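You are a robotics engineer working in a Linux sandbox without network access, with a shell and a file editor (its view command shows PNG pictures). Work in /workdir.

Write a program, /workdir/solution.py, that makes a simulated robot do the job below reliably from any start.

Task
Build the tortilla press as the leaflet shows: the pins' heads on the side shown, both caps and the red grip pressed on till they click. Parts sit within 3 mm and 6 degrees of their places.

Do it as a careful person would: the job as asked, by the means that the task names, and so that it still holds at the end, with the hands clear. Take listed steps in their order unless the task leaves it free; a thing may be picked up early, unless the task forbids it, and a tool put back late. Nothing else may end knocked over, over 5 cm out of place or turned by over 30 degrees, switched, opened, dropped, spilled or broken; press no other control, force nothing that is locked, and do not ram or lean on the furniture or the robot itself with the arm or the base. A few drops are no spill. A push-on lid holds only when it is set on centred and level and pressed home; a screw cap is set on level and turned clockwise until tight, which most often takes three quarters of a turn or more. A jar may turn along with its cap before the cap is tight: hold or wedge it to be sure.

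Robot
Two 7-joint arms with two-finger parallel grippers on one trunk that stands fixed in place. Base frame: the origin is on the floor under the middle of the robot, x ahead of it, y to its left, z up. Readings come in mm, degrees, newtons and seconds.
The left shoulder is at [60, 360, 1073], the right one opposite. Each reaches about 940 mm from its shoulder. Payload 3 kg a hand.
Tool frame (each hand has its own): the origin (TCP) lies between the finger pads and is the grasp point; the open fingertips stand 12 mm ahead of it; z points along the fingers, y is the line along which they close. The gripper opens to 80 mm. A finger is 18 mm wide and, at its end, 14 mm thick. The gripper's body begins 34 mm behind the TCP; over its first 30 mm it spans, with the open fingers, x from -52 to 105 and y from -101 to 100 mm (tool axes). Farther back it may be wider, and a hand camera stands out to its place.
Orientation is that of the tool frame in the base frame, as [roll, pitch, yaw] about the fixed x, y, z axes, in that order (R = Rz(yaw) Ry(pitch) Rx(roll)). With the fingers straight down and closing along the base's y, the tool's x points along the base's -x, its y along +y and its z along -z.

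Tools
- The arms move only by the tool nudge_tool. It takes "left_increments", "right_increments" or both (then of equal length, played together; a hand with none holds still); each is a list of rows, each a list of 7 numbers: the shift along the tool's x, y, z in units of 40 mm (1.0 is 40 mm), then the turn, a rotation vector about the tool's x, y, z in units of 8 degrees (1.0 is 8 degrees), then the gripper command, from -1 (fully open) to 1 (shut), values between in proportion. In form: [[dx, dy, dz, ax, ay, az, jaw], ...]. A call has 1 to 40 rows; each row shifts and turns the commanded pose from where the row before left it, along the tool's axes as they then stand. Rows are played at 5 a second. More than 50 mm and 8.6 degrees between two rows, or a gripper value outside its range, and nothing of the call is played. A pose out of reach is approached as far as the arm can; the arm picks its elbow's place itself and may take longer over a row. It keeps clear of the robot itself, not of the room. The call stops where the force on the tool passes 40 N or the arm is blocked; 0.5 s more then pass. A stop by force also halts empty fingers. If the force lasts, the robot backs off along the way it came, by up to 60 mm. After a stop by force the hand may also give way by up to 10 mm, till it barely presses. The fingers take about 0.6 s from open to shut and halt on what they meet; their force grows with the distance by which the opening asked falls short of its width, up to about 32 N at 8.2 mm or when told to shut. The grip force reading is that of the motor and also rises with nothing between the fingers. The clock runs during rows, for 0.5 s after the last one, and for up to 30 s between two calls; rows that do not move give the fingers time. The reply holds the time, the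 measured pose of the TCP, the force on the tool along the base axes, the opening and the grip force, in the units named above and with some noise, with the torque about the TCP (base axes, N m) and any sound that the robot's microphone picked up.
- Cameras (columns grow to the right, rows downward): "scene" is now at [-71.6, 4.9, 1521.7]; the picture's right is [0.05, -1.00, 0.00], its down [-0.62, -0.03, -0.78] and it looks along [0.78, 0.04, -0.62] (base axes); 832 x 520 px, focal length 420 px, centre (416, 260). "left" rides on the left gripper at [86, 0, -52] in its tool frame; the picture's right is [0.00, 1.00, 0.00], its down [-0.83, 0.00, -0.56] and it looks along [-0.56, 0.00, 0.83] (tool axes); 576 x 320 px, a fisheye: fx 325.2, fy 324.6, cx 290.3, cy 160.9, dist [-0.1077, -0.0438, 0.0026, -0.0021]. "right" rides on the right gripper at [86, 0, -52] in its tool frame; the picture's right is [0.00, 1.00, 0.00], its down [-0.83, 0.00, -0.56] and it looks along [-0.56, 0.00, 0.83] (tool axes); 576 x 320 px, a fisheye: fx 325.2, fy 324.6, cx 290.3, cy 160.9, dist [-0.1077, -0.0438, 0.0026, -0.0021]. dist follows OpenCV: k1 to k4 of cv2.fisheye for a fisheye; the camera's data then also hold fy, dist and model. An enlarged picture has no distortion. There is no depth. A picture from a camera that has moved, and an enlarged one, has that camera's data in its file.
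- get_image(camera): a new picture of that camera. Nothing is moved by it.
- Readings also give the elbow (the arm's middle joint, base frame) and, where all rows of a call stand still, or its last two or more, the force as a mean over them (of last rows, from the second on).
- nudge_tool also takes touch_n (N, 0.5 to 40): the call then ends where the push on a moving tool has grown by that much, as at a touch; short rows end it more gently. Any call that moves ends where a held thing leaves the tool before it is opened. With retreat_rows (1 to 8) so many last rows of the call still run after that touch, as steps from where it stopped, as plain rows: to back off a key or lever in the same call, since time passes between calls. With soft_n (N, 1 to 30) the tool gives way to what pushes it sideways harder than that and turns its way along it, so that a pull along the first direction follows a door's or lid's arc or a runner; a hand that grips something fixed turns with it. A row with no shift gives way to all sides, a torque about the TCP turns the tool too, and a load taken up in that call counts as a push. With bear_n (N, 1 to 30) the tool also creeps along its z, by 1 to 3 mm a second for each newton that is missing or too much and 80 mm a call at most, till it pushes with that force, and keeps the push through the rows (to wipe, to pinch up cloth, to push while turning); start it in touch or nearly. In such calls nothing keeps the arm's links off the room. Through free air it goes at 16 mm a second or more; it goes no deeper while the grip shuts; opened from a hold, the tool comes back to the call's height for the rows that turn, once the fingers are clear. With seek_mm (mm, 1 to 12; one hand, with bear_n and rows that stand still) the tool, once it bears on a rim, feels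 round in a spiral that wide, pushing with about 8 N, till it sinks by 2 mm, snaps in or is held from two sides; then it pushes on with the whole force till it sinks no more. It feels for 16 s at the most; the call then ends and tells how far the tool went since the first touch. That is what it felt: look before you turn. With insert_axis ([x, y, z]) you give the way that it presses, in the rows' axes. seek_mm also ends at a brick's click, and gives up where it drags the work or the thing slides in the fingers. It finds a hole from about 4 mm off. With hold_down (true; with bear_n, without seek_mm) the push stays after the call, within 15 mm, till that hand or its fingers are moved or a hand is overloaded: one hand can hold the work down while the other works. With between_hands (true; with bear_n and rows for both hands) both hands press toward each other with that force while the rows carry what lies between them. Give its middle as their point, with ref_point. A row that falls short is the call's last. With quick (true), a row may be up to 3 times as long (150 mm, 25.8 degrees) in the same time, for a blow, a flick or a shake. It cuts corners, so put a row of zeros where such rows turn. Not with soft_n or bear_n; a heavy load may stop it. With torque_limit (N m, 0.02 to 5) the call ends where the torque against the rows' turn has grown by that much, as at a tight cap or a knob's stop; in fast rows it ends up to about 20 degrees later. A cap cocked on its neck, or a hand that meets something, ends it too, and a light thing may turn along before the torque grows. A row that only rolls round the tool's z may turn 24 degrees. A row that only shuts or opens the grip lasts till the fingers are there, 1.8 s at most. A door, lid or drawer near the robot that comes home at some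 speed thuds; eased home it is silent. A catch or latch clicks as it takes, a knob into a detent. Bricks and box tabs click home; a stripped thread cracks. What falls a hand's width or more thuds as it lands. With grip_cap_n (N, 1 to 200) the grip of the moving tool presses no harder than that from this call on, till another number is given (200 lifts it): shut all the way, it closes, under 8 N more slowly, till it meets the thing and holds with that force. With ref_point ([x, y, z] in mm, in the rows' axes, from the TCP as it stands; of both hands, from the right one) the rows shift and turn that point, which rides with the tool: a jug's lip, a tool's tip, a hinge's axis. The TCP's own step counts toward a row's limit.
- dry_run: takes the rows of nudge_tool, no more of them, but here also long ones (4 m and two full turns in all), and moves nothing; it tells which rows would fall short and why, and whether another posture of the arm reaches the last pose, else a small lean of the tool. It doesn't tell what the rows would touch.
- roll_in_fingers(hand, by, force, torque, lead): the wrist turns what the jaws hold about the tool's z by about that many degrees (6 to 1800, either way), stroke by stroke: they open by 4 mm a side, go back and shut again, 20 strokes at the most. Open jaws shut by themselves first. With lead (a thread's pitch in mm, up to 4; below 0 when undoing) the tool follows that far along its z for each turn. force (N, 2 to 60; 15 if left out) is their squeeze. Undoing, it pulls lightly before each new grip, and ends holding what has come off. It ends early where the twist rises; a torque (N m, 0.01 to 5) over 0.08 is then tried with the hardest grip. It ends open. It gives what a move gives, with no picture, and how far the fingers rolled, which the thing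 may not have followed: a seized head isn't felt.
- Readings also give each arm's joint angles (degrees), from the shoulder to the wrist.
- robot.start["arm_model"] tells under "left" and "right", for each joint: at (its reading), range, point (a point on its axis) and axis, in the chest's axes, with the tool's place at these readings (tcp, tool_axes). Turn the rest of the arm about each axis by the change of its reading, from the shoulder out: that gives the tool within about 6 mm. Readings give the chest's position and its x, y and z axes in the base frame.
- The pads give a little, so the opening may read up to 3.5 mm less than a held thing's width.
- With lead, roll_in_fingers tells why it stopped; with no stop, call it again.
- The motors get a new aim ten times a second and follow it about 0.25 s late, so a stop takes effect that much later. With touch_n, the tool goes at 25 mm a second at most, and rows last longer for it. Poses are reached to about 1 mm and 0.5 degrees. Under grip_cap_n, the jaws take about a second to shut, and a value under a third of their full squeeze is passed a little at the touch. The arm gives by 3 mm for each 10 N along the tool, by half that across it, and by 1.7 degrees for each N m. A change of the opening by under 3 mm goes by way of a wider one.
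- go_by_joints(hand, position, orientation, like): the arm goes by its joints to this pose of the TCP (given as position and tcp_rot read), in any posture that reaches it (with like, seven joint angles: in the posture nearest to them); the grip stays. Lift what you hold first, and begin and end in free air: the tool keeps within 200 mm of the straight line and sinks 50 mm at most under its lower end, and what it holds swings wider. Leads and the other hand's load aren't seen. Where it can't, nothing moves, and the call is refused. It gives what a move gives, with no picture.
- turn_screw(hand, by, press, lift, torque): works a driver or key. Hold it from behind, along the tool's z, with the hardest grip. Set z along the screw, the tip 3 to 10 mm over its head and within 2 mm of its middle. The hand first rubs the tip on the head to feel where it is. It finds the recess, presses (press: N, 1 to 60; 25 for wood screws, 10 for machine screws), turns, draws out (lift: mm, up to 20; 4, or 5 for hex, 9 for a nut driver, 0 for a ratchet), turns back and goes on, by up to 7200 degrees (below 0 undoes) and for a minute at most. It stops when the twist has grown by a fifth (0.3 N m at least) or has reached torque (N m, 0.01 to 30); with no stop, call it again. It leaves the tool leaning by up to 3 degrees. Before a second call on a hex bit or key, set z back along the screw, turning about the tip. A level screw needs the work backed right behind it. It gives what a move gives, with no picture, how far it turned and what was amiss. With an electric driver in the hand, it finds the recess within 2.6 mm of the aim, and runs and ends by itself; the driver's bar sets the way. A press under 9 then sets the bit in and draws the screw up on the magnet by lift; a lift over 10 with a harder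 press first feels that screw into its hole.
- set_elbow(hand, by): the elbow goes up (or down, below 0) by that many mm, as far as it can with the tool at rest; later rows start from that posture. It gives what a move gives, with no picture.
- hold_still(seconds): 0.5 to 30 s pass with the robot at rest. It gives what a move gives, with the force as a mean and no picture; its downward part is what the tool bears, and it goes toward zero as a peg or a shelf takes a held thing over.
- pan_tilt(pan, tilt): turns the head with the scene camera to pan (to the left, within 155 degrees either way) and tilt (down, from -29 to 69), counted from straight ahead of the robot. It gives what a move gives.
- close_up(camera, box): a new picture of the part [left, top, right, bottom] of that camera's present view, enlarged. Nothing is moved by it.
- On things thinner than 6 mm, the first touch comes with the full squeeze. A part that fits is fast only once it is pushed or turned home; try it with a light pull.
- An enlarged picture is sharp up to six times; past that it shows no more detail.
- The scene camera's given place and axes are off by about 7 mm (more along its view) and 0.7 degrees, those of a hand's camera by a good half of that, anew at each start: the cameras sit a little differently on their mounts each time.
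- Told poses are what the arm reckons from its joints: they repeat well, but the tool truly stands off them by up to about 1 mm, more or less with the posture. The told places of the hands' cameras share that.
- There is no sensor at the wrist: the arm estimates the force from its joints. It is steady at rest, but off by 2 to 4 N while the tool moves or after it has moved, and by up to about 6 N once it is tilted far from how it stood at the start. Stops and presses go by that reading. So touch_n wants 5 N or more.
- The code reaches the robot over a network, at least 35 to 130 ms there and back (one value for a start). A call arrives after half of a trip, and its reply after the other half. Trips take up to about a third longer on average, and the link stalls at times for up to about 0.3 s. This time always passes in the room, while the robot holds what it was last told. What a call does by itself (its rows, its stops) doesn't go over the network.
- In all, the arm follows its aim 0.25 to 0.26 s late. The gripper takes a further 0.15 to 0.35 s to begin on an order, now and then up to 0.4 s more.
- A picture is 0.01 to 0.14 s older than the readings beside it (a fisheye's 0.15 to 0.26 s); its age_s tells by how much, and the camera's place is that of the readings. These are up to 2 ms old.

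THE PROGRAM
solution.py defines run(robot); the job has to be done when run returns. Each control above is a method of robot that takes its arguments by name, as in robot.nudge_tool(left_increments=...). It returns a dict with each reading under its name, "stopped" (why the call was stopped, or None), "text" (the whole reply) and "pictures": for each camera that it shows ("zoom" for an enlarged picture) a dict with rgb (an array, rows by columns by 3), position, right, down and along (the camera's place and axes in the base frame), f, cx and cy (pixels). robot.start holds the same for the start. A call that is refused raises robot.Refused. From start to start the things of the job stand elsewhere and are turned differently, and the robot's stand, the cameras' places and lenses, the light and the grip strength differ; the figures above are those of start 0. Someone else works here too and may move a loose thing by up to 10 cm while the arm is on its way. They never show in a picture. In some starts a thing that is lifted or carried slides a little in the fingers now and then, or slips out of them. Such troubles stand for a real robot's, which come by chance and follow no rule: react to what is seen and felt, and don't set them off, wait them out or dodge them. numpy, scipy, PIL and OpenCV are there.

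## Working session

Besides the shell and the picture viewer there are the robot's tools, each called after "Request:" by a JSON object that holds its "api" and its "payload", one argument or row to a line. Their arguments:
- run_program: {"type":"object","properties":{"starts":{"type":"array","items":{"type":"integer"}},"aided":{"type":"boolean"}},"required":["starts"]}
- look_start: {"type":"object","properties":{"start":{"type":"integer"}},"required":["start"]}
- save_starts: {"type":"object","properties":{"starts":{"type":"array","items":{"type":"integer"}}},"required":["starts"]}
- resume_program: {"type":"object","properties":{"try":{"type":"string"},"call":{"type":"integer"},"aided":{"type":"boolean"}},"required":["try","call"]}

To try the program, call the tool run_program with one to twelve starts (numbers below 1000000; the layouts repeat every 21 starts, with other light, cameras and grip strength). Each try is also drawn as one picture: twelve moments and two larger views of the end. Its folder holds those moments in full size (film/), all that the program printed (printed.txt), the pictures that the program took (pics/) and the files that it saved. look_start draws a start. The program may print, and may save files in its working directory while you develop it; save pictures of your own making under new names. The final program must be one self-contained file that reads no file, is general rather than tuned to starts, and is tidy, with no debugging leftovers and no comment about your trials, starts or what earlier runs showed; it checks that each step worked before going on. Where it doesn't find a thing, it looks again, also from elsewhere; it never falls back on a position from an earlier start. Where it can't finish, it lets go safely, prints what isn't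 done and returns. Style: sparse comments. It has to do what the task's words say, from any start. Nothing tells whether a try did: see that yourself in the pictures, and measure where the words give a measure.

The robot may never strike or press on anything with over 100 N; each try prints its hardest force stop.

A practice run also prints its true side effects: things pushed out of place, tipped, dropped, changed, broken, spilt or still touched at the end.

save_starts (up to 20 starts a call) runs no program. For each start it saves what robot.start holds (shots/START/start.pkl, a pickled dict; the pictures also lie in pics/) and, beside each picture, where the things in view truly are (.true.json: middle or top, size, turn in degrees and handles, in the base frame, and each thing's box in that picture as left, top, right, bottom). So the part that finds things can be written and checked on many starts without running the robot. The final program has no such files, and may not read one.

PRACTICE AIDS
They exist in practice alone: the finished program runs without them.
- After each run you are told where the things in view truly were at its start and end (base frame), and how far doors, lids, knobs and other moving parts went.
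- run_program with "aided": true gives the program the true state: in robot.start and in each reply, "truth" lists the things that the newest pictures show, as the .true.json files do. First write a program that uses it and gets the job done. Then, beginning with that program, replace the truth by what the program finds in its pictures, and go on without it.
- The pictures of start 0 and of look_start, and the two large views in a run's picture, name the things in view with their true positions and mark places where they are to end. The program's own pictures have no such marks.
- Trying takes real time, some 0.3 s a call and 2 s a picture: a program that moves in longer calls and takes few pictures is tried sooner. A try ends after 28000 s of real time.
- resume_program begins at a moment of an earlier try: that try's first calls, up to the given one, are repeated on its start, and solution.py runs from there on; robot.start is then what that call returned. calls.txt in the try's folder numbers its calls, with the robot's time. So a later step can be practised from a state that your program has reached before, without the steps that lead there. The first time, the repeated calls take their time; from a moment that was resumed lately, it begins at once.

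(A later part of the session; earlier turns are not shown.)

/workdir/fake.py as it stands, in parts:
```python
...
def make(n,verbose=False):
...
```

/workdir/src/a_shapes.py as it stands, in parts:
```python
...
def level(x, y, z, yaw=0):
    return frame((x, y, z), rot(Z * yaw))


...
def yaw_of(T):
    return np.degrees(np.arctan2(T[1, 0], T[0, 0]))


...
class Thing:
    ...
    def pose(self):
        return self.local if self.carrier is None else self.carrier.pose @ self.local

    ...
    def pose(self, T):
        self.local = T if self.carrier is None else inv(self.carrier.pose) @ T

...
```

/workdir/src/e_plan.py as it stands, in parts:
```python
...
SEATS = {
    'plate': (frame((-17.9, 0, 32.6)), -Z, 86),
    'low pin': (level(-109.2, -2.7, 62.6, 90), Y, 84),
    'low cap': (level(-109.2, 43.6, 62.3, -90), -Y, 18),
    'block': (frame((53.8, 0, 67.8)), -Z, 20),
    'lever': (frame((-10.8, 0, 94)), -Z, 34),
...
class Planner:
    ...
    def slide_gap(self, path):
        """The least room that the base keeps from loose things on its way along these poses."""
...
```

```bash
cd /workdir; grep "hand in base\|spin\|pull\|side\|lift\|->" runs/018_start0/printed.txt | sed 's/  */ /g' | cut -c1-170
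```

```text
[39 82s] -> [703. -32.3 915. ] 178.2 err [ 0.2 -0.2 1.2] yaw 0 tilt 0
[43 91s] pull
[45 95s] base [647.0, -35.0] 178.0 hand in base [3. 0.1 0.5] lag 0 F [12. -1.2 -1.3] M [3.4 3.3 3.3] 66.0 None
[45 95s] side
[47 97s] base [644.0, -21.0] 174.0 hand in base [3.4 0.2 0.3] lag 2 F [ -2.1 -13.4 1.3] M [ 3.3 1.8 -9.6] 66.5 None
[49 100s] base [647.0, 5.0] 171.0 hand in base [ 5.5 0.6 -0.1] lag 7 F [ -3.1 -11.7 1.6] M [ -1. -1.5 -13.2] 68.2 None
[49 100s] spin
[51 102s] base [645.0, 21.0] 164.0 hand in base [ 3. -0.3 -0.4] lag 2 F [ 0.7 -6.4 -1.9] M [0.9 0.7 0.1] 66.5 None
[53 105s] base [650.0, 30.0] 154.0 hand in base [ 3. 0.9 -0.7] lag -4 F [ 1.6 4. -2.1] M [-7.6 6.2 11.2] 67.5 None
[55 108s] base [656.0, 29.0] 142.0 hand in base [ 0.9 0.4 -0.2] lag -9 F [ 0.8 5. -0.1] M [-1.6 -4.1 10.5] 69.5 None
[57 111s] base [665.0, 28.0] 131.0 hand in base [ 3.4 -0.1 0. ] lag -13 F [ 1.5 3.3 -2.5] M [-2.1 6.8 11.9] 71.0 None
[59 114s] base [674.0, 24.0] 120.0 hand in base [ 5.3 -0. 0.4] lag -17 F [ 1.2 5.5 -0.4] M [-4.7 2.2 11.7] 71.8 None
[61 116s] base [682.0, 16.0] 110.0 hand in base [ 7.6 -2.2 0.6] lag -22 F [ 0.7 4.5 -1.7] M [-2.1 5.4 9.6] 72.5 None
[69 132s] -> [678.8 14.9 915.5] 109.0 err [-3. -1.2 1.7] yaw -1 tilt 0
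[73 141s] -> [681.4 17.2 915.9] 110.3 err [-0.4 0.9 2.1] yaw 0 tilt 0
[77 150s] lift
[79 151s] base [682.0, 16.0] 110.0 hand in base [ 0.8 -0.4 0.8] lag 0 F [ 2.1 1.8 -10.1] M [-2.7 2.9 -0.4] 66.0 None
[79 151s] spin
[81 154s] base [670.0, 17.0] 100.0 hand in base [-0.6 0.2 2.4] lag -3 F [-0.4 0.7 -1.2] M [-0.4 6.1 11. ] 67.0 None
[83 157s] base [665.0, 19.0] 88.0 hand in base [0. 0.9 3.4] lag -9 F [ 2.1 1.2 -2.7] M [-2.5 1.6 12.7] 69.5 None
[85 160s] base [658.0, 25.0] 76.0 hand in base [1.4 0.4 1.9] lag -14 F [ 6. -2.3 0.6] M [ 2.1 4.7 11.6] 71.5 None
[87 162s] base [649.0, 32.0] 64.0 hand in base [ 6.4 -2.1 0.9] lag -18 F [ 1.6 -4.2 2.1] M [-0.5 -1.7 8.4] 71.5 None
[89 166s] base [636.0, 42.0] 53.0 hand in base [15.4 -8.5 0.9] lag -22 F [ 1.1 -7. 2.1] M [ 1.3 1.1 11.7] 58.2 None
[91 168s] base [643.0, 56.0] 37.0 hand in base [16.7 -9.6 1. ] lag -22 F [-2.6 -2. 1.9] M [-6.3 0.7 10.5] 58.5 None
[93 169s] base [643.0, 56.0] 37.0 hand in base [16.7 -9.6 1. ] lag -22 F [-3.3 -4.4 7.9] M [-0.2 2.1 12. ] 58.2 None
```

```bash
cd /workdir; cat > w1.py <<'E'
import sys; sys.argv=['x']
from fake import *
np.set_printoptions(precision=0,suppress=True,linewidth=200)
for n in (0,2,6,8,9,11,14):
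    J,f=make(n); R=J.room; R.plate.carrier=R.base; R.plate.local=SEATS['plate'][0]; y0=R.base.pose[1,3]
    out=[]
    for dx in (130,140,146,152):
        g=[(J.plan.slide_gap([level(R.front+dx,y0+dy,915,a) for a in range(0,180,6)]),dy) for dy in range(-10,120,5)]
        out.append((dx,*np.round(max(g)).tolist()))
    print(n,'base',R.base.pose[:2,3]-[R.front,0],'leaflet',R.leaflet.pose[:2,3]-[R.front,y0+210],'lever',R.lever.pose[:2,3]-[R.front,y0],round(yaw_of(R.lever.pose)),out)
E
python3 w1.py
```

```text
0 base [201. -32.] leaflet [290. 127.] lever [ 216. -139.] 6 [(130, 29.0, 50.0), (140, 22.0, 45.0), (146, 18.0, 40.0), (152, 14.0, 40.0)]
2 base [223.  70.] leaflet [286. 131.] lever [ 225. -141.] 0 [(130, 25.0, 55.0), (140, 18.0, 45.0), (146, 16.0, 45.0), (152, 14.0, 40.0)]
6 base [254. -76.] leaflet [287. 127.] lever [ 213. -134.] 0 [(130, 25.0, 60.0), (140, 18.0, 55.0), (146, 14.0, 50.0), (152, 12.0, 45.0)]
8 base [216.  23.] leaflet [275. 156.] lever [ 209. -133.] 0 [(130, 28.0, 65.0), (140, 22.0, 60.0), (146, 21.0, 55.0), (152, 16.0, 50.0)]
9 base [273.  39.] leaflet [285. 118.] lever [ 228. -144.] -5 [(130, 19.0, 55.0), (140, 14.0, 50.0), (146, 10.0, 45.0), (152, 8.0, 40.0)]
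11 base [192.  74.] leaflet [290. 153.] lever [ 203. -134.] 0 [(130, 29.0, 65.0), (140, 23.0, 60.0), (146, 21.0, 55.0), (152, 18.0, 55.0)]
14 base [267.  21.] leaflet [286. 147.] lever [ 289. -156.] -1 [(130, 29.0, 55.0), (140, 26.0, 45.0), (146, 23.0, 40.0), (152, 20.0, 40.0)]
```

```bash
cd /workdir && ls && wc -l src/*.py && cat src/e_plan.py
```

```text
build.py
cache
cal.py
dbg.py
dev.cfg
dev.py
e1.py
e2.py
e3.py
ed.py
fake.py
h1.py
hook.py
ik1.py
ik2.py
ik3.py
k1.py
lg.sh
lib0.py
m1.pkl
m1.py
m2.pkl
m2.py
m3.pkl
m3.py
meas.py
mont.py
pics
prof.py
runs
shots
solution.py
src
src_v1
src_v2
start0
t1.py
t2.py
t3.py
t4.py
tile.py
vf.py
w1.py
  298 src/a_shapes.py
  206 src/b_vision.py
  175 src/c_room.py
  272 src/d_arm.py
  318 src/e_plan.py
  536 src/f_job.py
 1805 total


# ---------------------------------------------------------------- choosing grasps and ways

# Where a part may be held: the point, the axis that the fingers close along (None: any across a round part),
# the width, and how far ahead of the TCP the point may lie.
DEEP, ANY = (2, 3.5, 5, 6.5), (2, 4, 6.5, 9, 11)
HOLDS = {
    'plate': [((7, 0, 30.5), Y, 32, DEEP)],
    'block': [((0, 0, 0), Y, 56, ANY), ((0, 0, 0), X, 40, ANY), ((0, 0, 0), Z, 30, ANY)],
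    'lever': [((-5, 0, 0), Y, 32, ANY), ((-35, 0, 0), Y, 32, ANY), ((30, 0, 0), Y, 32, ANY), ((0, 0, 0), Z, 22, ANY)],
    'grip': [((-5, 0, 0), None, 28, DEEP)],
    'cap': [((-3, 0, 0), None, 22, DEEP)],
    'pin': [((-42, 0, 0), None, 22, DEEP), ((-39.5, 0, 0), X, 18, (17, 18))],
}
# In the leaflet's order: where each part belongs on the base, the way that it goes in, and from how far.
SEATS = {
    'plate': (frame((-17.9, 0, 32.6)), -Z, 86),
    'low pin': (level(-109.2, -2.7, 62.6, 90), Y, 84),
    'low cap': (level(-109.2, 43.6, 62.3, -90), -Y, 18),
    'block': (frame((53.8, 0, 67.8)), -Z, 20),
    'lever': (frame((-10.8, 0, 94)), -Z, 34),
    'high pin': (level(105.2, -2.7, 94, 90), Y, 84),
    'high cap': (level(105.2, 43.6, 93.7, -90), -Y, 18),
    'grip': (frame((-152.3, 0, 94)), X, 35),
}
UNDER = {'block': 'plate', 'grip': 'lever'}
AIM_OFF = {'plate': 0.5, 'lever': -2}
BERTH = 140
BASE_PLAY = (1.5, 1.5, 0.6, 0.1, 0.1, 0.3)
FLIPS = {'block': [rot(Z * 180), rot(X * 180), rot(Y * 180)], 'lever': [rot(X * 180)]}


def backed(T, distance):
    return T @ frame((0, 0, -distance))


class Grasp:
    def __init__(self, tool, thing, width):
        self.tool, self.width = tool, width
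        self.held = inv(tool) @ thing.pose
        self.opening = min(width + (11 if thing.kind == 'pin' else 16), 80)
        self.back = 140 if thing.shape.radius > 100 else 75


class Planner:
    def __init__(self, room):
        self.room, self.bend = room, 50

    def gap(self, points, ignore=()):
        """The least room left between padded points and the counter, the walls and the things."""
        room, p, padding = self.room, points[:, :3], points[:, 3]
        free = np.minimum(np.maximum(p[:, 2] - room.top, room.front - 10 - p[:, 0]), room.front + 495 - p[:, 0])
        free = np.minimum(free, np.maximum(p[:, 1] - (room.right - 52), room.front - 220 - p[:, 0]))
        for thing in room.known(*ignore):
            T = thing.pose
            near = norm(p - apply(T, thing.shape.centre), axis=1) < thing.shape.radius + 40
            if near.any():
                distance = thing.shape.distance(apply(inv(T), p[near])) - (10 if thing is room.leaflet else 0)
                free[near] = np.minimum(free[near], distance)
        return (free - padding).min()

    def hand_gap(self, tool, opening, load=None, ignore=()):
        points = hand_points(opening)
        if load is not None:
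            points = np.vstack([points, np.c_[apply(load.local, load.shape.skin), np.zeros(len(load.shape.skin))]])
        return self.gap(np.c_[apply(tool, points[:, :3]), points[:, 3]], [load, *ignore])

    def link_gap(self, arm, joints):
        """The room that the elbow and the forearm keep from what stands to the right of the counter."""
        balls = arm.links(joints)
        out = balls[:, :2] * [-1, 1] + [self.room.front - 220, 45 - self.room.right]
        return (np.where(out.min(1) > 0, norm(out, axis=1), out.max(1)) - balls[:, 3]).min()

    def postures(self, arm, T):
        """The postures for a pose that keep the arm clear, the one with the highest elbow first."""
        for inward in (0, 15, 30, 45):
            if (joints := arm.posture(T, inward)) is None:
                return
            if self.link_gap(arm, joints) > (18 if arm.load else 25):
                yield joints

    def reaches(self, arm, *poses):
        """Whether the arm gets to these poses. While a grasp is still to be chosen, some reach is kept in reserve."""
        for T in poses:
            if arm.sign * T[1, 3] < arm.sign * PARKING[-arm.sign][1, 3] + 100:
                return False
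            joints = next(self.postures(arm, T), None)
            if joints is None or (joints[3] < self.bend and not arm.load):
                return False
        return True

    def fits(self, arm, tool, openings, ignore=()):
        least = -0.5 if arm.load else 0
        return self.reaches(arm, tool) and all(self.hand_gap(tool, o, ignore=ignore) > least for o in openings)

    def better_posture(self, arm, rise, path):
        """A posture to take between two paths, if the arm would else come near the furniture or end awkwardly."""
        def sound(postures):
            return all(self.link_gap(arm, j) > 12 and arm.spare(j) > 3 for j in postures)

        ahead, ends = arm.track(arm.joints, rise + path)[len(rise):], list(self.postures(arm, (rise + path)[-1]))
        if not path or not ends or (sound(ahead) and self.link_gap(arm, ahead[-1]) > 20
                                    and norm(arm.elbow(ahead[-1]) - arm.elbow(ends[0])) < 90):
            return None
        backward = (arm.track(end, path[::-1] + ([arm.pose] + rise)[-1:]) for end in ends)
        return next((postures[-1] for postures in backward if sound(postures)), None)

    def viewpoint(self, arm, point, distance):
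        for tilt, heading in itertools.product((0, 12, 24), (180, 150, 210, 120, 240)):
            R = pointing(heading, tilt)
            tool = frame(point - R @ apply(MOUNT, Z * distance), R)
            if self.reaches(arm, tool) and self.hand_gap(tool, 80) > 25:
                return tool
        return None

    def grasps(self, thing):
        """Ways to take a thing as it lies, the plainest first; each comes as a list of ever shallower grasps."""
        T, options = thing.pose, []
        liked = {'pin': 12, 'cap': 12}.get(thing.kind, 0)
        for rank, (point, axis, width, rises) in enumerate(HOLDS[thing.kind]):
            if axis is not None:
                closings = [T[:3, :3] @ axis] if abs(T[2, :3] @ axis) < 0.3 else []
            elif abs(T[2, 0]) < 0.5:
                closings = [unit(np.cross(Z, T[:3, 0]))]
            else:
                closings = [T[:3, :3] @ rot(X * a) @ Z for a in (0, 60, 120)]
            for closing, side, tilt, lean in itertools.product(
                    closings, (1, -1), (0, 6, -6, 12, -12, 18, -18, 25, 33, 42),
                    (0, 4, -4, 8, -8) if axis is None else (0,)):
                heading = np.degrees(np.arctan2(-side * closing[0], side * closing[1]))
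                facing = rot(Z * heading)[:, 0] @ T[:3, 0] > 0
                cost = 10 * rank + abs(tilt - liked) / 3 + abs(lean) + 5 * facing
                options.append((cost, apply(T, point), width, rises, heading, tilt, lean))
        for _, point, width, rises, heading, tilt, lean in sorted(options, key=lambda o: o[0]):
            yield [Grasp(backed(frame(point, pointing(heading, tilt, lean)), rise), thing, width) for rise in rises]

    def grasp(self, arm, thing, usable):
        """The plainest grasp that is free, in reach and good for what comes next."""
        if norm(thing.pose[:3, 3] - arm.hubs[0]) > 950:
            return None
        for depths in self.grasps(thing):
            if usable(depths[-1]) and self.reaches(arm, depths[0].tool, backed(depths[-1].tool, 40)):
                free = (g for g in depths
                        if all(self.hand_gap(backed(g.tool, d), g.opening) > 0 for d in (0, 12, 30, 60)))
                if grasp := next(filter(usable, itertools.islice(free, 2)), None):
                    return grasp
        return None

    def seating(self, arm, thing, held, width, seat, on=None):
        """The pose of the hand when what it holds is home, or None if it can't bring it there."""
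        home, way, distance = SEATS[seat]
        base = self.room.base.pose if on is None else on
        home, way = base @ home, base[:3, :3] @ way
        if period := thing.shape.period:
            tool = home @ inv(held)
            sideways = np.cross(Z, home[:3, 0])
            away = np.sign(sideways[0]) if thing.kind != 'grip' else 1
            lean = away * np.degrees(np.arctan2(tool[:3, 2] @ sideways, -tool[2, 2]))
            leans = (0, 10, -10) if thing.kind == 'grip' else (8, 16, 24, 32, 0)
            tools = [turned(tool, home[:3, 0] * away * (a - lean), home[:3, 3]) for a in leans]
        else:
            tools = [home @ frame(R=flip) @ inv(held) for flip in [np.eye(3)] + FLIPS.get(thing.kind, [])]
        if abs(held[1, 0]) > 0.5 and period:
            return None
        if thing.kind == 'cap' and (tools[0][:3, 0] @ way > 0 or tools[0][:3, 2] @ way < -0.03):
            return None
        spare = 3 if thing.kind == 'pin' else 0
        for tool in tools:
            if (tool[2, 2] < -0.5 and self.fits(arm, shifted(tool, -way * spare), (width, width + 9), [thing])
                    and self.fits(arm, shifted(tool, -way * distance), (width,), [thing])):
                return tool
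        return None

    def good_for(self, arm, thing, seat):
        """A test whether a grasp lets the hand bring a thing to a seat."""
        answers = {}

        def usable(grasp):
            key = tuple(np.round(grasp.held[:3] * [20, 20, 20, 1]).ravel())
            if key not in answers:
                answers[key] = self.seating(arm, thing, grasp.held, grasp.width, seat) is not None
            return answers[key]
        return usable

    def places(self, thing, near):
        """Free poses for a thing on the counter, those near a point first."""
        room, stance = self.room, stances(thing.kind)[0]
        spots = grid(room.front + np.arange(45, 240, 25), np.arange(-400, 600, 25))
        for x, y in sorted(spots, key=lambda spot: norm(spot - near[:2])):
            for yaw in (0, -45, -90, 45, 90, 135, -135, 180):
                T = level(x, y, room.top, yaw) @ stance
                points = apply(T, thing.shape.skin)
                if points[:, 0].min() > room.front + 22 and points[:, 1].min() > room.right + 30 and all(
                        t.shape.distance(apply(inv(t.pose), points)).min() > 24 for t in room.known(thing)):
                    yield T

    def setting_down(self, arm, thing, held, width, place):
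        """The pose of the hand that leaves a thing in a place, on whichever face is down now; or None."""
        if thing.kind == 'pin':
            place = level(*place[:2, 3], self.room.top + 9.5, yaw_of(place))
        rolls = np.arange(0, 360, thing.shape.period or 360)
        flips = [rot(X * a) for a in rolls] + FLIPS.get(thing.kind, [])
        tools = sorted((place @ frame(R=flip) @ inv(held) for flip in flips), key=lambda T: T[2, 2])
        return next((T for T in tools[:2] if T[2, 2] < -0.8 and self.reaches(arm, backed(T, 50))
                     and self.fits(arm, shifted(T, Z), (width, width + 9), [thing])), None)

    def dropping(self, arm, place):
        """A pose of the hand that brings what it holds, however that lies, close above a place; or None."""
        points = np.vstack([hand_points(arm.width)[:, :3], apply(arm.load.local, arm.load.shape.skin)])
        for heading in (180, 90, 270, 0):
            R = pointing(heading)
            tool = frame([*(place[:3, 3] - R @ arm.load.local[:3, 3])[:2], self.room.top + 2 - (points @ R[2]).min()], R)
            if self.reaches(arm, tool, backed(tool, 50)) and self.hand_gap(tool, min(80, arm.width + 12), arm.load) > 0:
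                return tool
        return None

    def relay(self, giver, taker, thing, usable):
        """A grasp for one hand, and a place to leave the thing in, from where a hand gets a usable grasp."""
        first, home = self.grasp(giver, thing, bool), thing.pose
        thing.pose = stances(thing.kind)[0]
        hopeful = first and any(usable(depths[-1]) for depths in self.grasps(thing))
        thing.pose = home
        if not hopeful:
            return None
        middle = np.array([self.room.front + 70, 250 * giver.sign if giver is taker else 0])
        for place in itertools.islice(self.places(thing, middle), 150):
            if self.setting_down(giver, thing, first.held, first.width, place) is not None:
                thing.pose = place
                second = self.grasp(taker, thing, usable)
                thing.pose = home
                if second:
                    return place
        return None

    def within_reach(self, arm, T):
        inward = unit((arm.hubs[0] - T[:3, 3]) * [1, 1, 0])
        return next((U for U in (shifted(T, inward * d) for d in range(0, 160, 20))
                     if arm.posture(U) is not None), T)

    def way(self, arm, goal, stride):
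        """A straight path to a pose that is near, else one up and then across and down, as low as is safe."""
        start, opening = arm.pose, max(arm.opening, arm.asked)

        def gaps(path):
            return (self.hand_gap(T, opening, arm.load) for T in thinned(np.array(path), 24))

        ends = min(gaps([start, goal]))
        if np.all(np.array(apart(start, goal)) < (130, 20)):
            if all(g > min(ends - 1, 8) for g in gaps(arm.leg(start, goal, 6))):
                return arm.leg(start, goal, min(stride, 12)), []
        for height, detour in itertools.product((60, 90, 125, 160, 200, 250), (0, 90)):
            high = [self.within_reach(arm, shifted(T, Z * max(0, self.room.top + height - T[2, 3]) - X * detour))
                    for T in (start, goal)]
            across = arm.leg(*high, stride)
            least = min(14, min(gaps(high)) - 1) if height > 160 else 14
            if all(g > least for g in gaps(across)):
                up, down = (arm.leg(a, b, min(stride, 16)) if apart(a, b)[0] > 1 else []
                            for a, b in ((start, high[0]), (high[1], goal)))
                if all(g > min(ends, 0) - 1 for g in gaps([start] + up + down)):
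                    return up, across + down
        raise Setback(f'there is no free way for the {arm.side} hand')

    def slide_gap(self, path):
        """The least room that the base keeps from loose things on its way along these poses."""
        room, least = self.room, np.inf
        slab = room.base.shape.solids[0]
        rim = thinned(slab.edges[:, 0], 16)
        for thing in room.known(room.base):
            for T in path:
                if thing.carrier is None and norm(T[:3, 3] - apply(thing.pose, thing.shape.centre)) < thing.shape.radius + 190:
                    least = min(least, slab.distance(apply(inv(T) @ thing.pose, thing.shape.skin)).min(),
                                thing.shape.distance(apply(inv(thing.pose) @ T, rim)).min())
        return least

    def slides(self, wanted_y):
        """Free ways to slide the base to the front of the counter and square to it, the best first."""
        start = self.room.base.pose
        (x, y), now = start[:2, 3], yaw_of(start)
        front, yaw = self.room.front + BERTH, now - wrap(now, 180)
        margin = min(9, self.slide_gap([start]) - 2)

        def line(*stops):
            return [level(*(a[:2] + (b[:2] - a[:2]) * s), start[2, 3], a[2] + (b[2] - a[2]) * s)
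                    for a, b in zip(np.array(stops), np.array(stops)[1:])
                    for s in np.linspace(0, 1, int(max(norm(b[:2] - a[:2]) / 5, abs(b[2] - a[2]) / 2)) + 2)[1:]]

        for end_y in sorted(wanted_y + spread(130, 10), key=lambda v: abs(v - wanted_y - 1)):
            if self.slide_gap([level(front, end_y, start[2, 3], yaw)]) > 12:
                for via in ([], [(front, y, yaw)], [(x, end_y, yaw)]):
                    path = line((x, y, now), *via, (front, end_y, yaw))
                    if self.slide_gap(path[::3]) > margin:
                        yield path

    def drag(self, arms, path):
        """The hand and the hold on a pair of posts that take the base farthest along a path, with the hand's poses."""
        base, best = self.room.base, (None, None, [])
        riders = [base] + [t for t in self.room.things if t.carrier is base]
        arms = sorted(arms, key=lambda a: norm(a.hubs[0] - path[len(path) // 2][:3, 3]))
        pairs = sorted([(-109.2, 0, 64), (105.2, 0, 82)], key=lambda p: apply(base.pose, p)[0])
        pairs += [(40, 0, 97)] * (sum(t.kind == 'pin' for t in riders) == 2)
        for tilt, point, heading, arm in itertools.product((0, 18), pairs, (180, 0), arms):
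            hold = frame(point, pointing(heading, tilt))
            if self.fits(arm, base.pose @ hold, [80]) and self.fits(arm, backed(base.pose @ hold, 75), [80]):
                count, roll = 0, arm.posture(base.pose @ hold)[6]
                for index in [*range(4, len(path) - 1, 5), len(path) - 1]:
                    tool = path[index] @ hold
                    if not self.fits(arm, tool, [80], riders) or not self.reaches(arm, backed(tool, 50)):
                        break
                    roll, before = arm.posture(tool)[6], roll
                    if abs(roll - before) > 90:
                        break
                    count = index + 1
                if count > len(best[2]):
                    best = arm, hold, path[:count]
                if count == len(path):
                    break
        return best
```

```bash
cd /workdir && cat src/f_job.py | head -420
```

```text
# ---------------------------------------------------------------- looking at parts and moving them about

class Worker:
    def __init__(self, robot):
        self.body, self.room = Body(robot), Room()
        self.plan, self.base = Planner(self.room), self.room.base
        self.left, self.right = self.body.arms
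        self.ready = False

    def travel(self, arm, goal):
        rise, path = self.plan.way(arm, goal, 22 if arm.load else 36)
        if (joints := self.plan.better_posture(arm, rise, path)) is not None:
            if rise:
                self.body.follow(arm, rise)
            self.body.swing_elbow(arm, joints)
            rise = []
        self.body.follow(arm, rise + path)
        self.check_load(arm)

    def check_load(self, arm):
        if arm.load and arm.opening < 0.7 * arm.width - 2:
            thing, arm.load = arm.load, None
            thing.carrier = thing.local = None
            raise Setback(f'the {thing.kind} has slipped out of the hand')

    def park(self, arm):
        goal = PARKING[arm.sign]
        if apart(arm.pose, goal)[0] > 20:
            self.travel(arm, goal)
        joints = arm.posture(goal)
        if norm(arm.elbow(joints) - arm.elbow(arm.joints)) > 90:
            self.body.swing_elbow(arm, joints)

    def first_look(self, attempt):
        body, room = self.body, self.room
        for thing in room.things:
            thing.local = None
        for arm in body.arms:
            arm.asked = 80
        body.play({arm: arm.leg(arm.pose, PARKING[arm.sign], 36) for arm in body.arms}, 1)
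        pan, tilt = HEAD_POSES[attempt % len(HEAD_POSES)]
        body.call('pan_tilt', pan=pan, tilt=tilt)
        for arm in body.arms:
            body.calibrate(arm)
        shot = body.panorama(750)
        room.find_counter(shot)
        for thing in (room.leaflet, self.base):
            if not room.find(shot, thing, 10):
                raise Setback(f'the {thing.kind} is not in view')
        seen = self.base.pose
        self.base.pose = level(*seen[:2, 3], room.top, yaw_of(seen))
        self.locate_base(25, 3)
        room.top = self.base.pose[2, 3]
        body.scene_error = room.register(shot, seen)
        shot.pose = shot.pose @ body.scene_error
        room.find_counter(shot)
        room.find(shot, room.leaflet, 2)
        room.survey(shot)
        self.ready = True

    def overview(self):
        for arm in self.body.arms:
            self.park(arm)
        self.room.survey(self.body.panorama(self.room.front + 230))

    def look_about(self, kind):
        """Looks along the counter with the hands' cameras for a part that the head does not see."""
        room = self.room
        thing = next(t for t in room.things if t.kind == kind and t.local is None)
        for y in np.arange(room.right + 110, 750, 190):
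            arm, middle = self.left if y > 50 else self.right, np.array([room.front + 170, y, room.top])
            if (goal := self.plan.viewpoint(arm, middle, 340)) is not None:
                self.park(self.body.other(arm))
                arm.asked = 80
                self.travel(arm, goal)
                if room.find(self.body.shoot(arm, middle + grid([-190, 190], [-170, 170], [0])), thing, 1, True):
                    return thing
        raise Setback(f'no {kind} is to be seen')

    def inspect(self, arm, thing, reach, slack=0.7):
        """Finds a loose thing near where it was, with the camera of a hand."""
        T = thing.pose
        shot = self.body.shoot(arm, apply(T, thing.shape.corners + np.sign(thing.shape.corners) * reach))
        guesses = [T, T @ frame(R=rot(Z * 180))] if thing.kind in ('cap', 'grip') and reach > 8 else [T]
        T, merit = max((self.room.match(shot, thing, g, reach, reach, slack) for g in guesses), key=lambda m: m[1])
        if merit < 0.5:
            self.room.misses.append((thing.kind, thing.pose[:3, 3]))
            raise Setback(f'the {thing.kind} is not where it was')
        if thing.shape.radius > 100:
            ends = apply(T, thing.shape.centre + np.outer([-0.85, 0.85], X * thing.shape.hi[0]))
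            details = [self.body.shoot(arm, cube(end, 36), 260) for end in ends if arm.sees(end)]
            T = self.room.settle([shot] + details, thing, T, 1.5, slack)[0]
        thing.pose = T
        return shot

    def locate_base(self, reach=12, slack=0.7, arm=None):
        arm = arm or (self.left if self.base.pose[1, 3] > 0 else self.right)
        self.park(self.body.other(arm))
        goal = self.plan.viewpoint(arm, self.base.pose[:3, 3] + [-18, 0, 45], 260)
        if goal is None:
            raise Setback('the base is out of reach')
        arm.asked = 80
        self.travel(arm, goal)
        return self.inspect(arm, self.base, reach, slack)

    def refit(self, shot, thing, sigmas, reach=2.5):
        """Adjusts the pose of a thing of the press in a picture that may show only a part of it."""
        T, support = fit([shot], thing.shape, thing.pose, sigmas, reach, self.base.pose[:3, :3],
                         cover=self.room.cover(thing))
        if support > 0.5:
            thing.pose = T
        return support > 0.5

    def way_out(self, thing):
        """The shift that frees a part: along its seat if it is in one, else up."""
        local = inv(self.base.pose) @ thing.pose
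        for seat, (home, way, distance) in SEATS.items():
            offset = (home - local)[:3, 3]
            if seat.endswith(thing.kind) and norm(np.cross(offset, way)) < 5 and -5 < offset @ way < distance - 6:
                return self.base.pose[:3, :3] @ way * (offset @ way - distance)
        return np.zeros(3)

    def pick(self, arm, thing, usable):
        body = self.body

        def choose():
            if grasp := self.plan.grasp(arm, thing, usable):
                return grasp
            raise Setback(f'there is no way to take the {thing.kind}')

        self.park(body.other(arm))
        arm.asked = 80
        grasp = choose()
        for distance, reach in ((grasp.back, 14), (grasp.back * 0.4, 5)):
            self.travel(arm, self.plan.within_reach(arm, backed(grasp.tool, distance)))
            self.inspect(arm, thing, reach)
            grasp = choose()
        body.set_jaws(arm, grasp.opening)
        if apart(arm.pose, backed(grasp.tool, 26))[0] > 8:
            self.travel(arm, backed(grasp.tool, 26))
        body.trim(arm, backed(grasp.tool, 26), 0.9)
        if body.feel(arm, grasp.tool, 8, 3):
            raise Setback(f'the fingers met something on their way to the {thing.kind}')
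        body.trim(arm, grasp.tool, 0.9)
        body.shut(arm)
        if not grasp.width - 6 < arm.opening < grasp.width + 2.5:
            raise Setback(f'the fingers did not close on the {thing.kind}')
        thing.attach(arm)
        thing.local = shifted(thing.local, -Y * apply(thing.local, apply(inv(grasp.held), np.zeros(3)))[1])
        arm.load, arm.width = thing, grasp.width
        self.lift(arm)

    def lift(self, arm):
        out = self.way_out(arm.load)
        self.body.go(arm, shifted(arm.pose, out if out.any() else Z * 22), 6)
        self.check_load(arm)

    def let_go(self, arm, carrier=None, back=60):
        if thing := arm.load:
            thing.attach(carrier)
        arm.load = None
        self.body.set_jaws(arm, min(80, arm.opening + 12))
        self.body.go(arm, self.plan.within_reach(arm, backed(arm.pose, back)), 10)

    def put_down(self, arm, places):
        thing = arm.load
        self.look_in_hand(arm, [self.body.shoot(arm, apply(thing.pose, thing.shape.corners * 1.3))])
        neat = ((self.plan.setting_down(arm, thing, thing.local, arm.width, place), place) for place in places)
        anyhow = ((self.plan.dropping(arm, place), None) for place in places[::8])
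        tool, place = next((way for way in itertools.chain(neat, anyhow) if way[0] is not None), (None, None))
        if tool is None:
            raise Setback(f'there is no place to put the {thing.kind} down')
        self.travel(arm, shifted(tool, Z * 16))
        self.body.feel(arm, shifted(tool, -Z * 1.5), 6, 1.2)
        self.check_load(arm)
        self.let_go(arm, back=40)
        thing.pose = place
        if place is None:
            raise Setback(f'the {thing.kind} could not be put down level')

    def free_hands(self):
        """Puts down what the hands hold and takes them away from the counter."""
        for arm in sorted(self.body.arms, key=lambda a: a.load is not None):
            with contextlib.suppress(Setback):
                self.check_load(arm)
                if arm.load:
                    self.lift(arm)
                    self.put_down(arm, list(itertools.islice(self.plan.places(arm.load, arm.pose[:3, 3]), 300)))
            with contextlib.suppress(Setback):
                if arm.load:
                    self.body.feel(arm, shifted(arm.pose, Z * (self.room.top + 12 - arm.pose[2, 3])), 6, 2)
                if arm.load or arm.pose[2, 3] < self.room.top + 160:
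                    self.let_go(arm)
            self.park(arm)

    def look_in_hand(self, arm, shots):
        """Finds how the part lies between the fingers; it may have slid or swung in them."""
        thing, axes, middle = arm.load, arm.pose[:3, :3], arm.pose[:3, 3]
        shape, cover = thing.shape, self.room.cover(thing)
        rolls = [thing.pose @ frame(R=rot(X * shape.period * k / 3)) for k in (0, 1, -1)] if shape.period else [thing.pose]
        guesses = [turned(T, axes[:, 1] * a, middle) for T in rolls for a in spread(16, 1.5 if shape.radius > 100 else 4)]
        slides = grid(spread(9, 1.3), [0], spread(9, 1.3)) @ axes.T
        starts = [thing.pose] + [T for _, T in search(shots[0], shape, guesses, slides, 1.3, cover, 2)]
        play = (2, 0.4, 1.5, 1.5 if shape.period else 0.02, 1, 0.4)
        found = [fit(shots, shape, T, play, 2, axes, pivot=middle, cover=cover) for T in starts]
        T, support = max(found, key=lambda f: f[1] + 0.1 * (f is found[0]))
        if support > 0.45:
            thing.pose = T
        return support > 0.45

    def slide_base(self, wanted_y):
        """Drags the base by a pair of its posts to the front of the counter."""
        body, base = self.body, self.base
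        for _ in range(5):
            paths = list(itertools.islice(self.plan.slides(wanted_y), 3))
            if paths and np.all(np.array(apart(paths[0][-1], base.pose)) < (14, 6)):
                return
            drags = [(self.plan.drag(body.arms, path), len(path)) for path in paths]
            if not any(path for (_, _, path), _ in drags):
                raise Setback('there is no way to slide the base')
            (arm, hold, path), _ = max(drags, key=lambda d: len(d[0][2]) / d[1])
            self.park(body.other(arm))
            arm.asked = 80
            self.travel(arm, backed(base.pose @ hold, 75))
            self.inspect(arm, base, 10)
            body.trim(arm, backed(base.pose @ hold, 50), 1)
            if body.feel(arm, base.pose @ hold, 8):
                raise Setback('the fingers met something on their way to the base')
            body.shut(arm)
            if arm.opening < 26:
                raise Setback('the fingers did not close on the base')
            stopped = body.play({arm: [T @ hold for T in path]}, 2, touch_n=28)
            T = arm.pose @ inv(hold)
            base.pose = level(*T[:2, 3], base.pose[2, 3], yaw_of(T))
            self.let_go(arm)
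            if stopped:
                raise Setback('the base met something')
            self.locate_base(25, arm=arm)


# ---------------------------------------------------------------- the job

class Builder(Worker):
    def __init__(self, robot):
        super().__init__(robot)
        self.fitted = {}

    def fetch(self, arms, seat):
        """Gets a part for a seat into one of these hands; one that is out of their reach is brought nearer first."""
        kind = seat.split()[-1]
        parts = [t for t in self.room.known(*self.fitted.values()) if t.kind == kind] or [self.look_about(kind)]
        parts.sort(key=lambda t: not self.way_out(t).any())
        usable = {(arm, thing): self.plan.good_for(arm, thing, seat) for arm in arms for thing in parts}
        for thing, arm in itertools.product(parts, arms):
            if self.plan.grasp(arm, thing, usable[arm, thing]):
                self.pick(arm, thing, usable[arm, thing])
                return arm
        for arm, giver, thing in itertools.product(arms, (self.right, self.left), parts):
            if (place := self.plan.relay(giver, arm, thing, usable[arm, thing])) is not None:
                self.pick(giver, thing, lambda g: self.plan.setting_down(giver, thing, g.held, g.width, place) is not None)
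                self.put_down(giver, [place])
                self.pick(arm, thing, usable[arm, thing])
                return arm
        raise Setback(f'there is no way to bring the {kind} to its place')

    def footing(self, seat):
        """The pose of the base as the part that this seat is on has it."""
        if seat not in UNDER:
            return self.base.pose
        T = self.fitted[UNDER[seat]].pose
        flips = [np.eye(3)] + FLIPS.get(UNDER[seat], [])
        return max((T @ frame(R=flip) @ inv(SEATS[UNDER[seat]][0]) for flip in flips), key=lambda T: T[2, 2])

    def sight(self, arm, seat):
        """Measures the held part against the press, from the hand and from the head."""
        thing, base = arm.load, self.base
        home = base.pose @ SEATS[seat][0]
        around = np.vstack([apply(thing.pose, thing.shape.corners), cube(home[:3, 3], 60)])
        near = self.body.shoot(arm, around)
        seen = thing.kind != 'plate' and self.refit(near, base, BASE_PLAY)
        if seat in UNDER:
            self.refit(near, self.fitted[UNDER[seat]], (0.7, 1.5, 0.3, 0.1, 0.1, 0.8))
        far = self.body.shoot_scene(np.vstack([around, apply(base.pose, base.shape.corners)]))
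        T, support = fit([far], base.shape, base.pose, (3, 3, 0.3, 0.1, 0.1, 0.2), 3, far.pose[:3, :3],
                         cover=self.room.cover(base))
        shots = [near] if near.f > 450 else [self.body.shoot(arm, apply(thing.pose, thing.shape.corners * 1.3), 300), near]
        if support > 0.5 and apart(T, base.pose)[0] < 7:
            far.pose = base.pose @ inv(T) @ far.pose
            shots.append(far)
        elif not seen:
            raise Setback('the base is not where it was')
        if not self.look_in_hand(arm, shots):
            raise Setback(f'the {thing.kind} is not seen in the hand')

    def aim(self, arm, seat):
        """The pose of the hand when the part that it holds is home."""
        tool = self.plan.seating(arm, arm.load, arm.load.local, arm.width, seat, self.footing(seat))
        if tool is None:
            raise Setback(f'the {arm.load.kind} is held badly')
        return shifted(tool, self.base.pose[:3, 0] * AIM_OFF.get(seat, 0))

    def line_up(self, arm, seat):
        """Brings the held part in line with its seat; gives the hand's pose at home and the way in."""
        _, way, distance = SEATS[seat]
        for look in range(5):
            self.check_load(arm)
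            tool, inward = self.aim(arm, seat), self.footing(seat)[:3, :3] @ way
            staged = shifted(tool, -inward * (distance + (0 if look else 8)))
            error = (staged - arm.pose)[:3, 3]
            settled = look and norm(np.cross(error, inward)) < 1.5 and apart(staged, arm.pose)[1] < 1
            if look == 0:
                self.travel(arm, staged)
            else:
                self.body.trim(arm, staged)
            if settled or look == 4:
                return tool, inward
            self.sight(arm, seat)

    def slide_in(self, arm, seat, depth, enough):
        """Slides the held part to a depth from home; where it catches, it is drawn back and tried a little aside."""
        for offset in ((0, 0), (0, 0), (0, 1.4), (0, -1.4), (1.3, 0), (-1.3, 0), (0, 2.8), (0, -2.8)):
            tool, inward = self.line_up(arm, seat)
            start = arm.pose
            tool = shifted(tool, offset[0] * tool[:3, 1] + offset[1] * np.cross(inward, tool[:3, 1]))
            if any(offset):
                self.body.trim(arm, shifted(tool, -inward * SEATS[seat][2]))
            self.body.feel(arm, shifted(tool, inward * depth), 8, 1.5)
            self.check_load(arm)
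            if (arm.pose - tool)[:3, 3] @ inward > enough:
                return tool, inward
            self.body.go(arm, start, 5)
        if seat == 'high pin':
            self.fitted.pop('lever').attach(None)
        raise Setback(f'the {seat} does not go in')

    def press(self, arm, seat, helper=None):
        """Pushes the held part on, against the other hand if there is one, till it clicks."""
        body, clicks = self.body, self.body.clicks
        tool, inward = self.slide_in(arm, seat, -3, -5.5)
        idle, post = arm.force, helper and helper.pose
        if body.clicks == clicks:
            body.feel(arm, shifted(tool, inward), 7, 0.5)
        for _ in range(24):
            self.check_load(arm)
            beyond, push = (arm.pose - tool)[:3, 3] @ inward, (idle - arm.force) @ inward
            if body.clicks > clicks or beyond > 6 or push > 25:
                break
            steps = {arm: [shifted(arm.pose, inward * 0.7)]}
            if helper:
                steps[helper] = [shifted(helper.pose, -inward * np.clip((helper.pose - post)[:3, 3] @ inward, 0, 1))]
            if body.play(steps):
                break
        eased = np.clip((idle - arm.force) @ inward * 0.15, 0, 3)
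        body.play({hand: [shifted(hand.pose, inward * eased * side)] for hand, side in ((arm, -1), (helper, 1)) if hand})
        if body.clicks <= clicks:
            raise Setback(f'the {seat} did not click')

    def straighten(self, arm, seat):
        """Swings the plate or the lever into line with the base, by the part that has just been put on it."""
        aside = (inv(self.base.pose) @ arm.load.pose)[1, 3]
        if abs(aside) > 0.8:
            self.body.feel(arm, shifted(arm.pose, Z * 0.5 - self.base.pose[:3, 1] * aside), 6, 0.7)
            under, hinge = self.fitted[UNDER[seat]], SEATS['low pin' if seat == 'block' else 'high pin'][0][:3, 3]
            under.local = turned(under.local, -Z * np.degrees(aside / (SEATS[seat][0][0, 3] - hinge[0])), hinge)

    def butt_lever(self, arm):
        """Brings the lever's hole in line with the posts' by touching the stop behind them."""
        along, aimed = self.base.pose[:3, 0], shifted(arm.pose, -self.base.pose[:3, 0] * AIM_OFF['lever'])
        touched = self.body.feel(arm, shifted(aimed, along * 6 + Z * 0.5), 6, 0.6)
        self.body.go(arm, shifted(arm.pose, -along * 1.8) if touched else aimed)
        arm.load.pose = shifted(arm.load.pose, along * (SEATS['lever'][0] - inv(self.base.pose) @ arm.load.pose)[0, 3])

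    def measure(self, shot, thing, seat):
        """Finds a part on the press; tells whether it is seen in its seat. A pin may still stand out."""
        shape, (home, way, _) = thing.shape, SEATS[seat]
        if thing.kind == 'pin':
            guesses = [thing.pose @ frame(R=rot(X * a)) for a in (0, 20, 40)]
            shifts = np.outer(np.arange(-30, 8, 1.2), self.base.pose[:3, :3] @ way)
            thing.pose = search(shot, shape, guesses, shifts, 1.2, self.room.cover(thing), 1)[0][1]
        spin = 10 * abs(way) if shape.period else np.zeros(3)
        seen = self.refit(shot, thing, (2, 3, 1.5, *(1.5 + spin)), 3)
        offset, angle = self.error(thing, seat)
        if thing.kind == 'pin':
            offset = np.cross(offset, way)
        return seen and norm(offset) < 4 and angle < 5

    def error(self, thing, seat):
        """How a part's middle lies from its place, and how far the part is turned."""
        home, T = SEATS[seat][0], thing.local
        offset = apply(T, thing.shape.centre) - apply(home, thing.shape.centre)
        if thing.shape.period:
            return offset, norm(swing(T[:3, 0], home[:3, 0]))
        return offset, min(apart(T @ frame(R=flip), home)[1] for flip in [np.eye(3)] + FLIPS.get(thing.kind, []))

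    def leave(self, arm, seat):
        """Lets go of a part and looks whether it is in its seat, if need be also from higher up."""
        thing, clicks = arm.load, self.body.clicks
        self.let_go(arm, self.base, 130 if thing.shape.radius > 100 else 70)
        left_at = thing.local
        for look in range(2):
            if look:
                self.locate_base(arm=arm)
            pose, corners = thing.pose, thing.shape.corners
            shot = self.body.shoot(arm, apply(pose, corners * 1.2 + np.sign(corners) * 25))
            self.refit(shot, self.base, BASE_PLAY)
            thing.pose = pose
            if self.measure(shot, thing, seat) and self.body.clicks == clicks:
                if not thing.shape.period:
                    upright = turned(thing.local, swing(thing.local[:3, 2], np.sign(thing.local[2, 2]) * Z))
                    thing.local = shifted(upright, Z * (SEATS[seat][0] - upright)[2, 3])
                self.fitted[seat] = thing
                return
            thing.local = left_at
        thing.attach(None)
        raise Setback(f'the {seat} is not in its place')

    def bring_base_near(self, first):
        """The base is to stand in reach of both hands, with room for one of them beside the lever."""
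```

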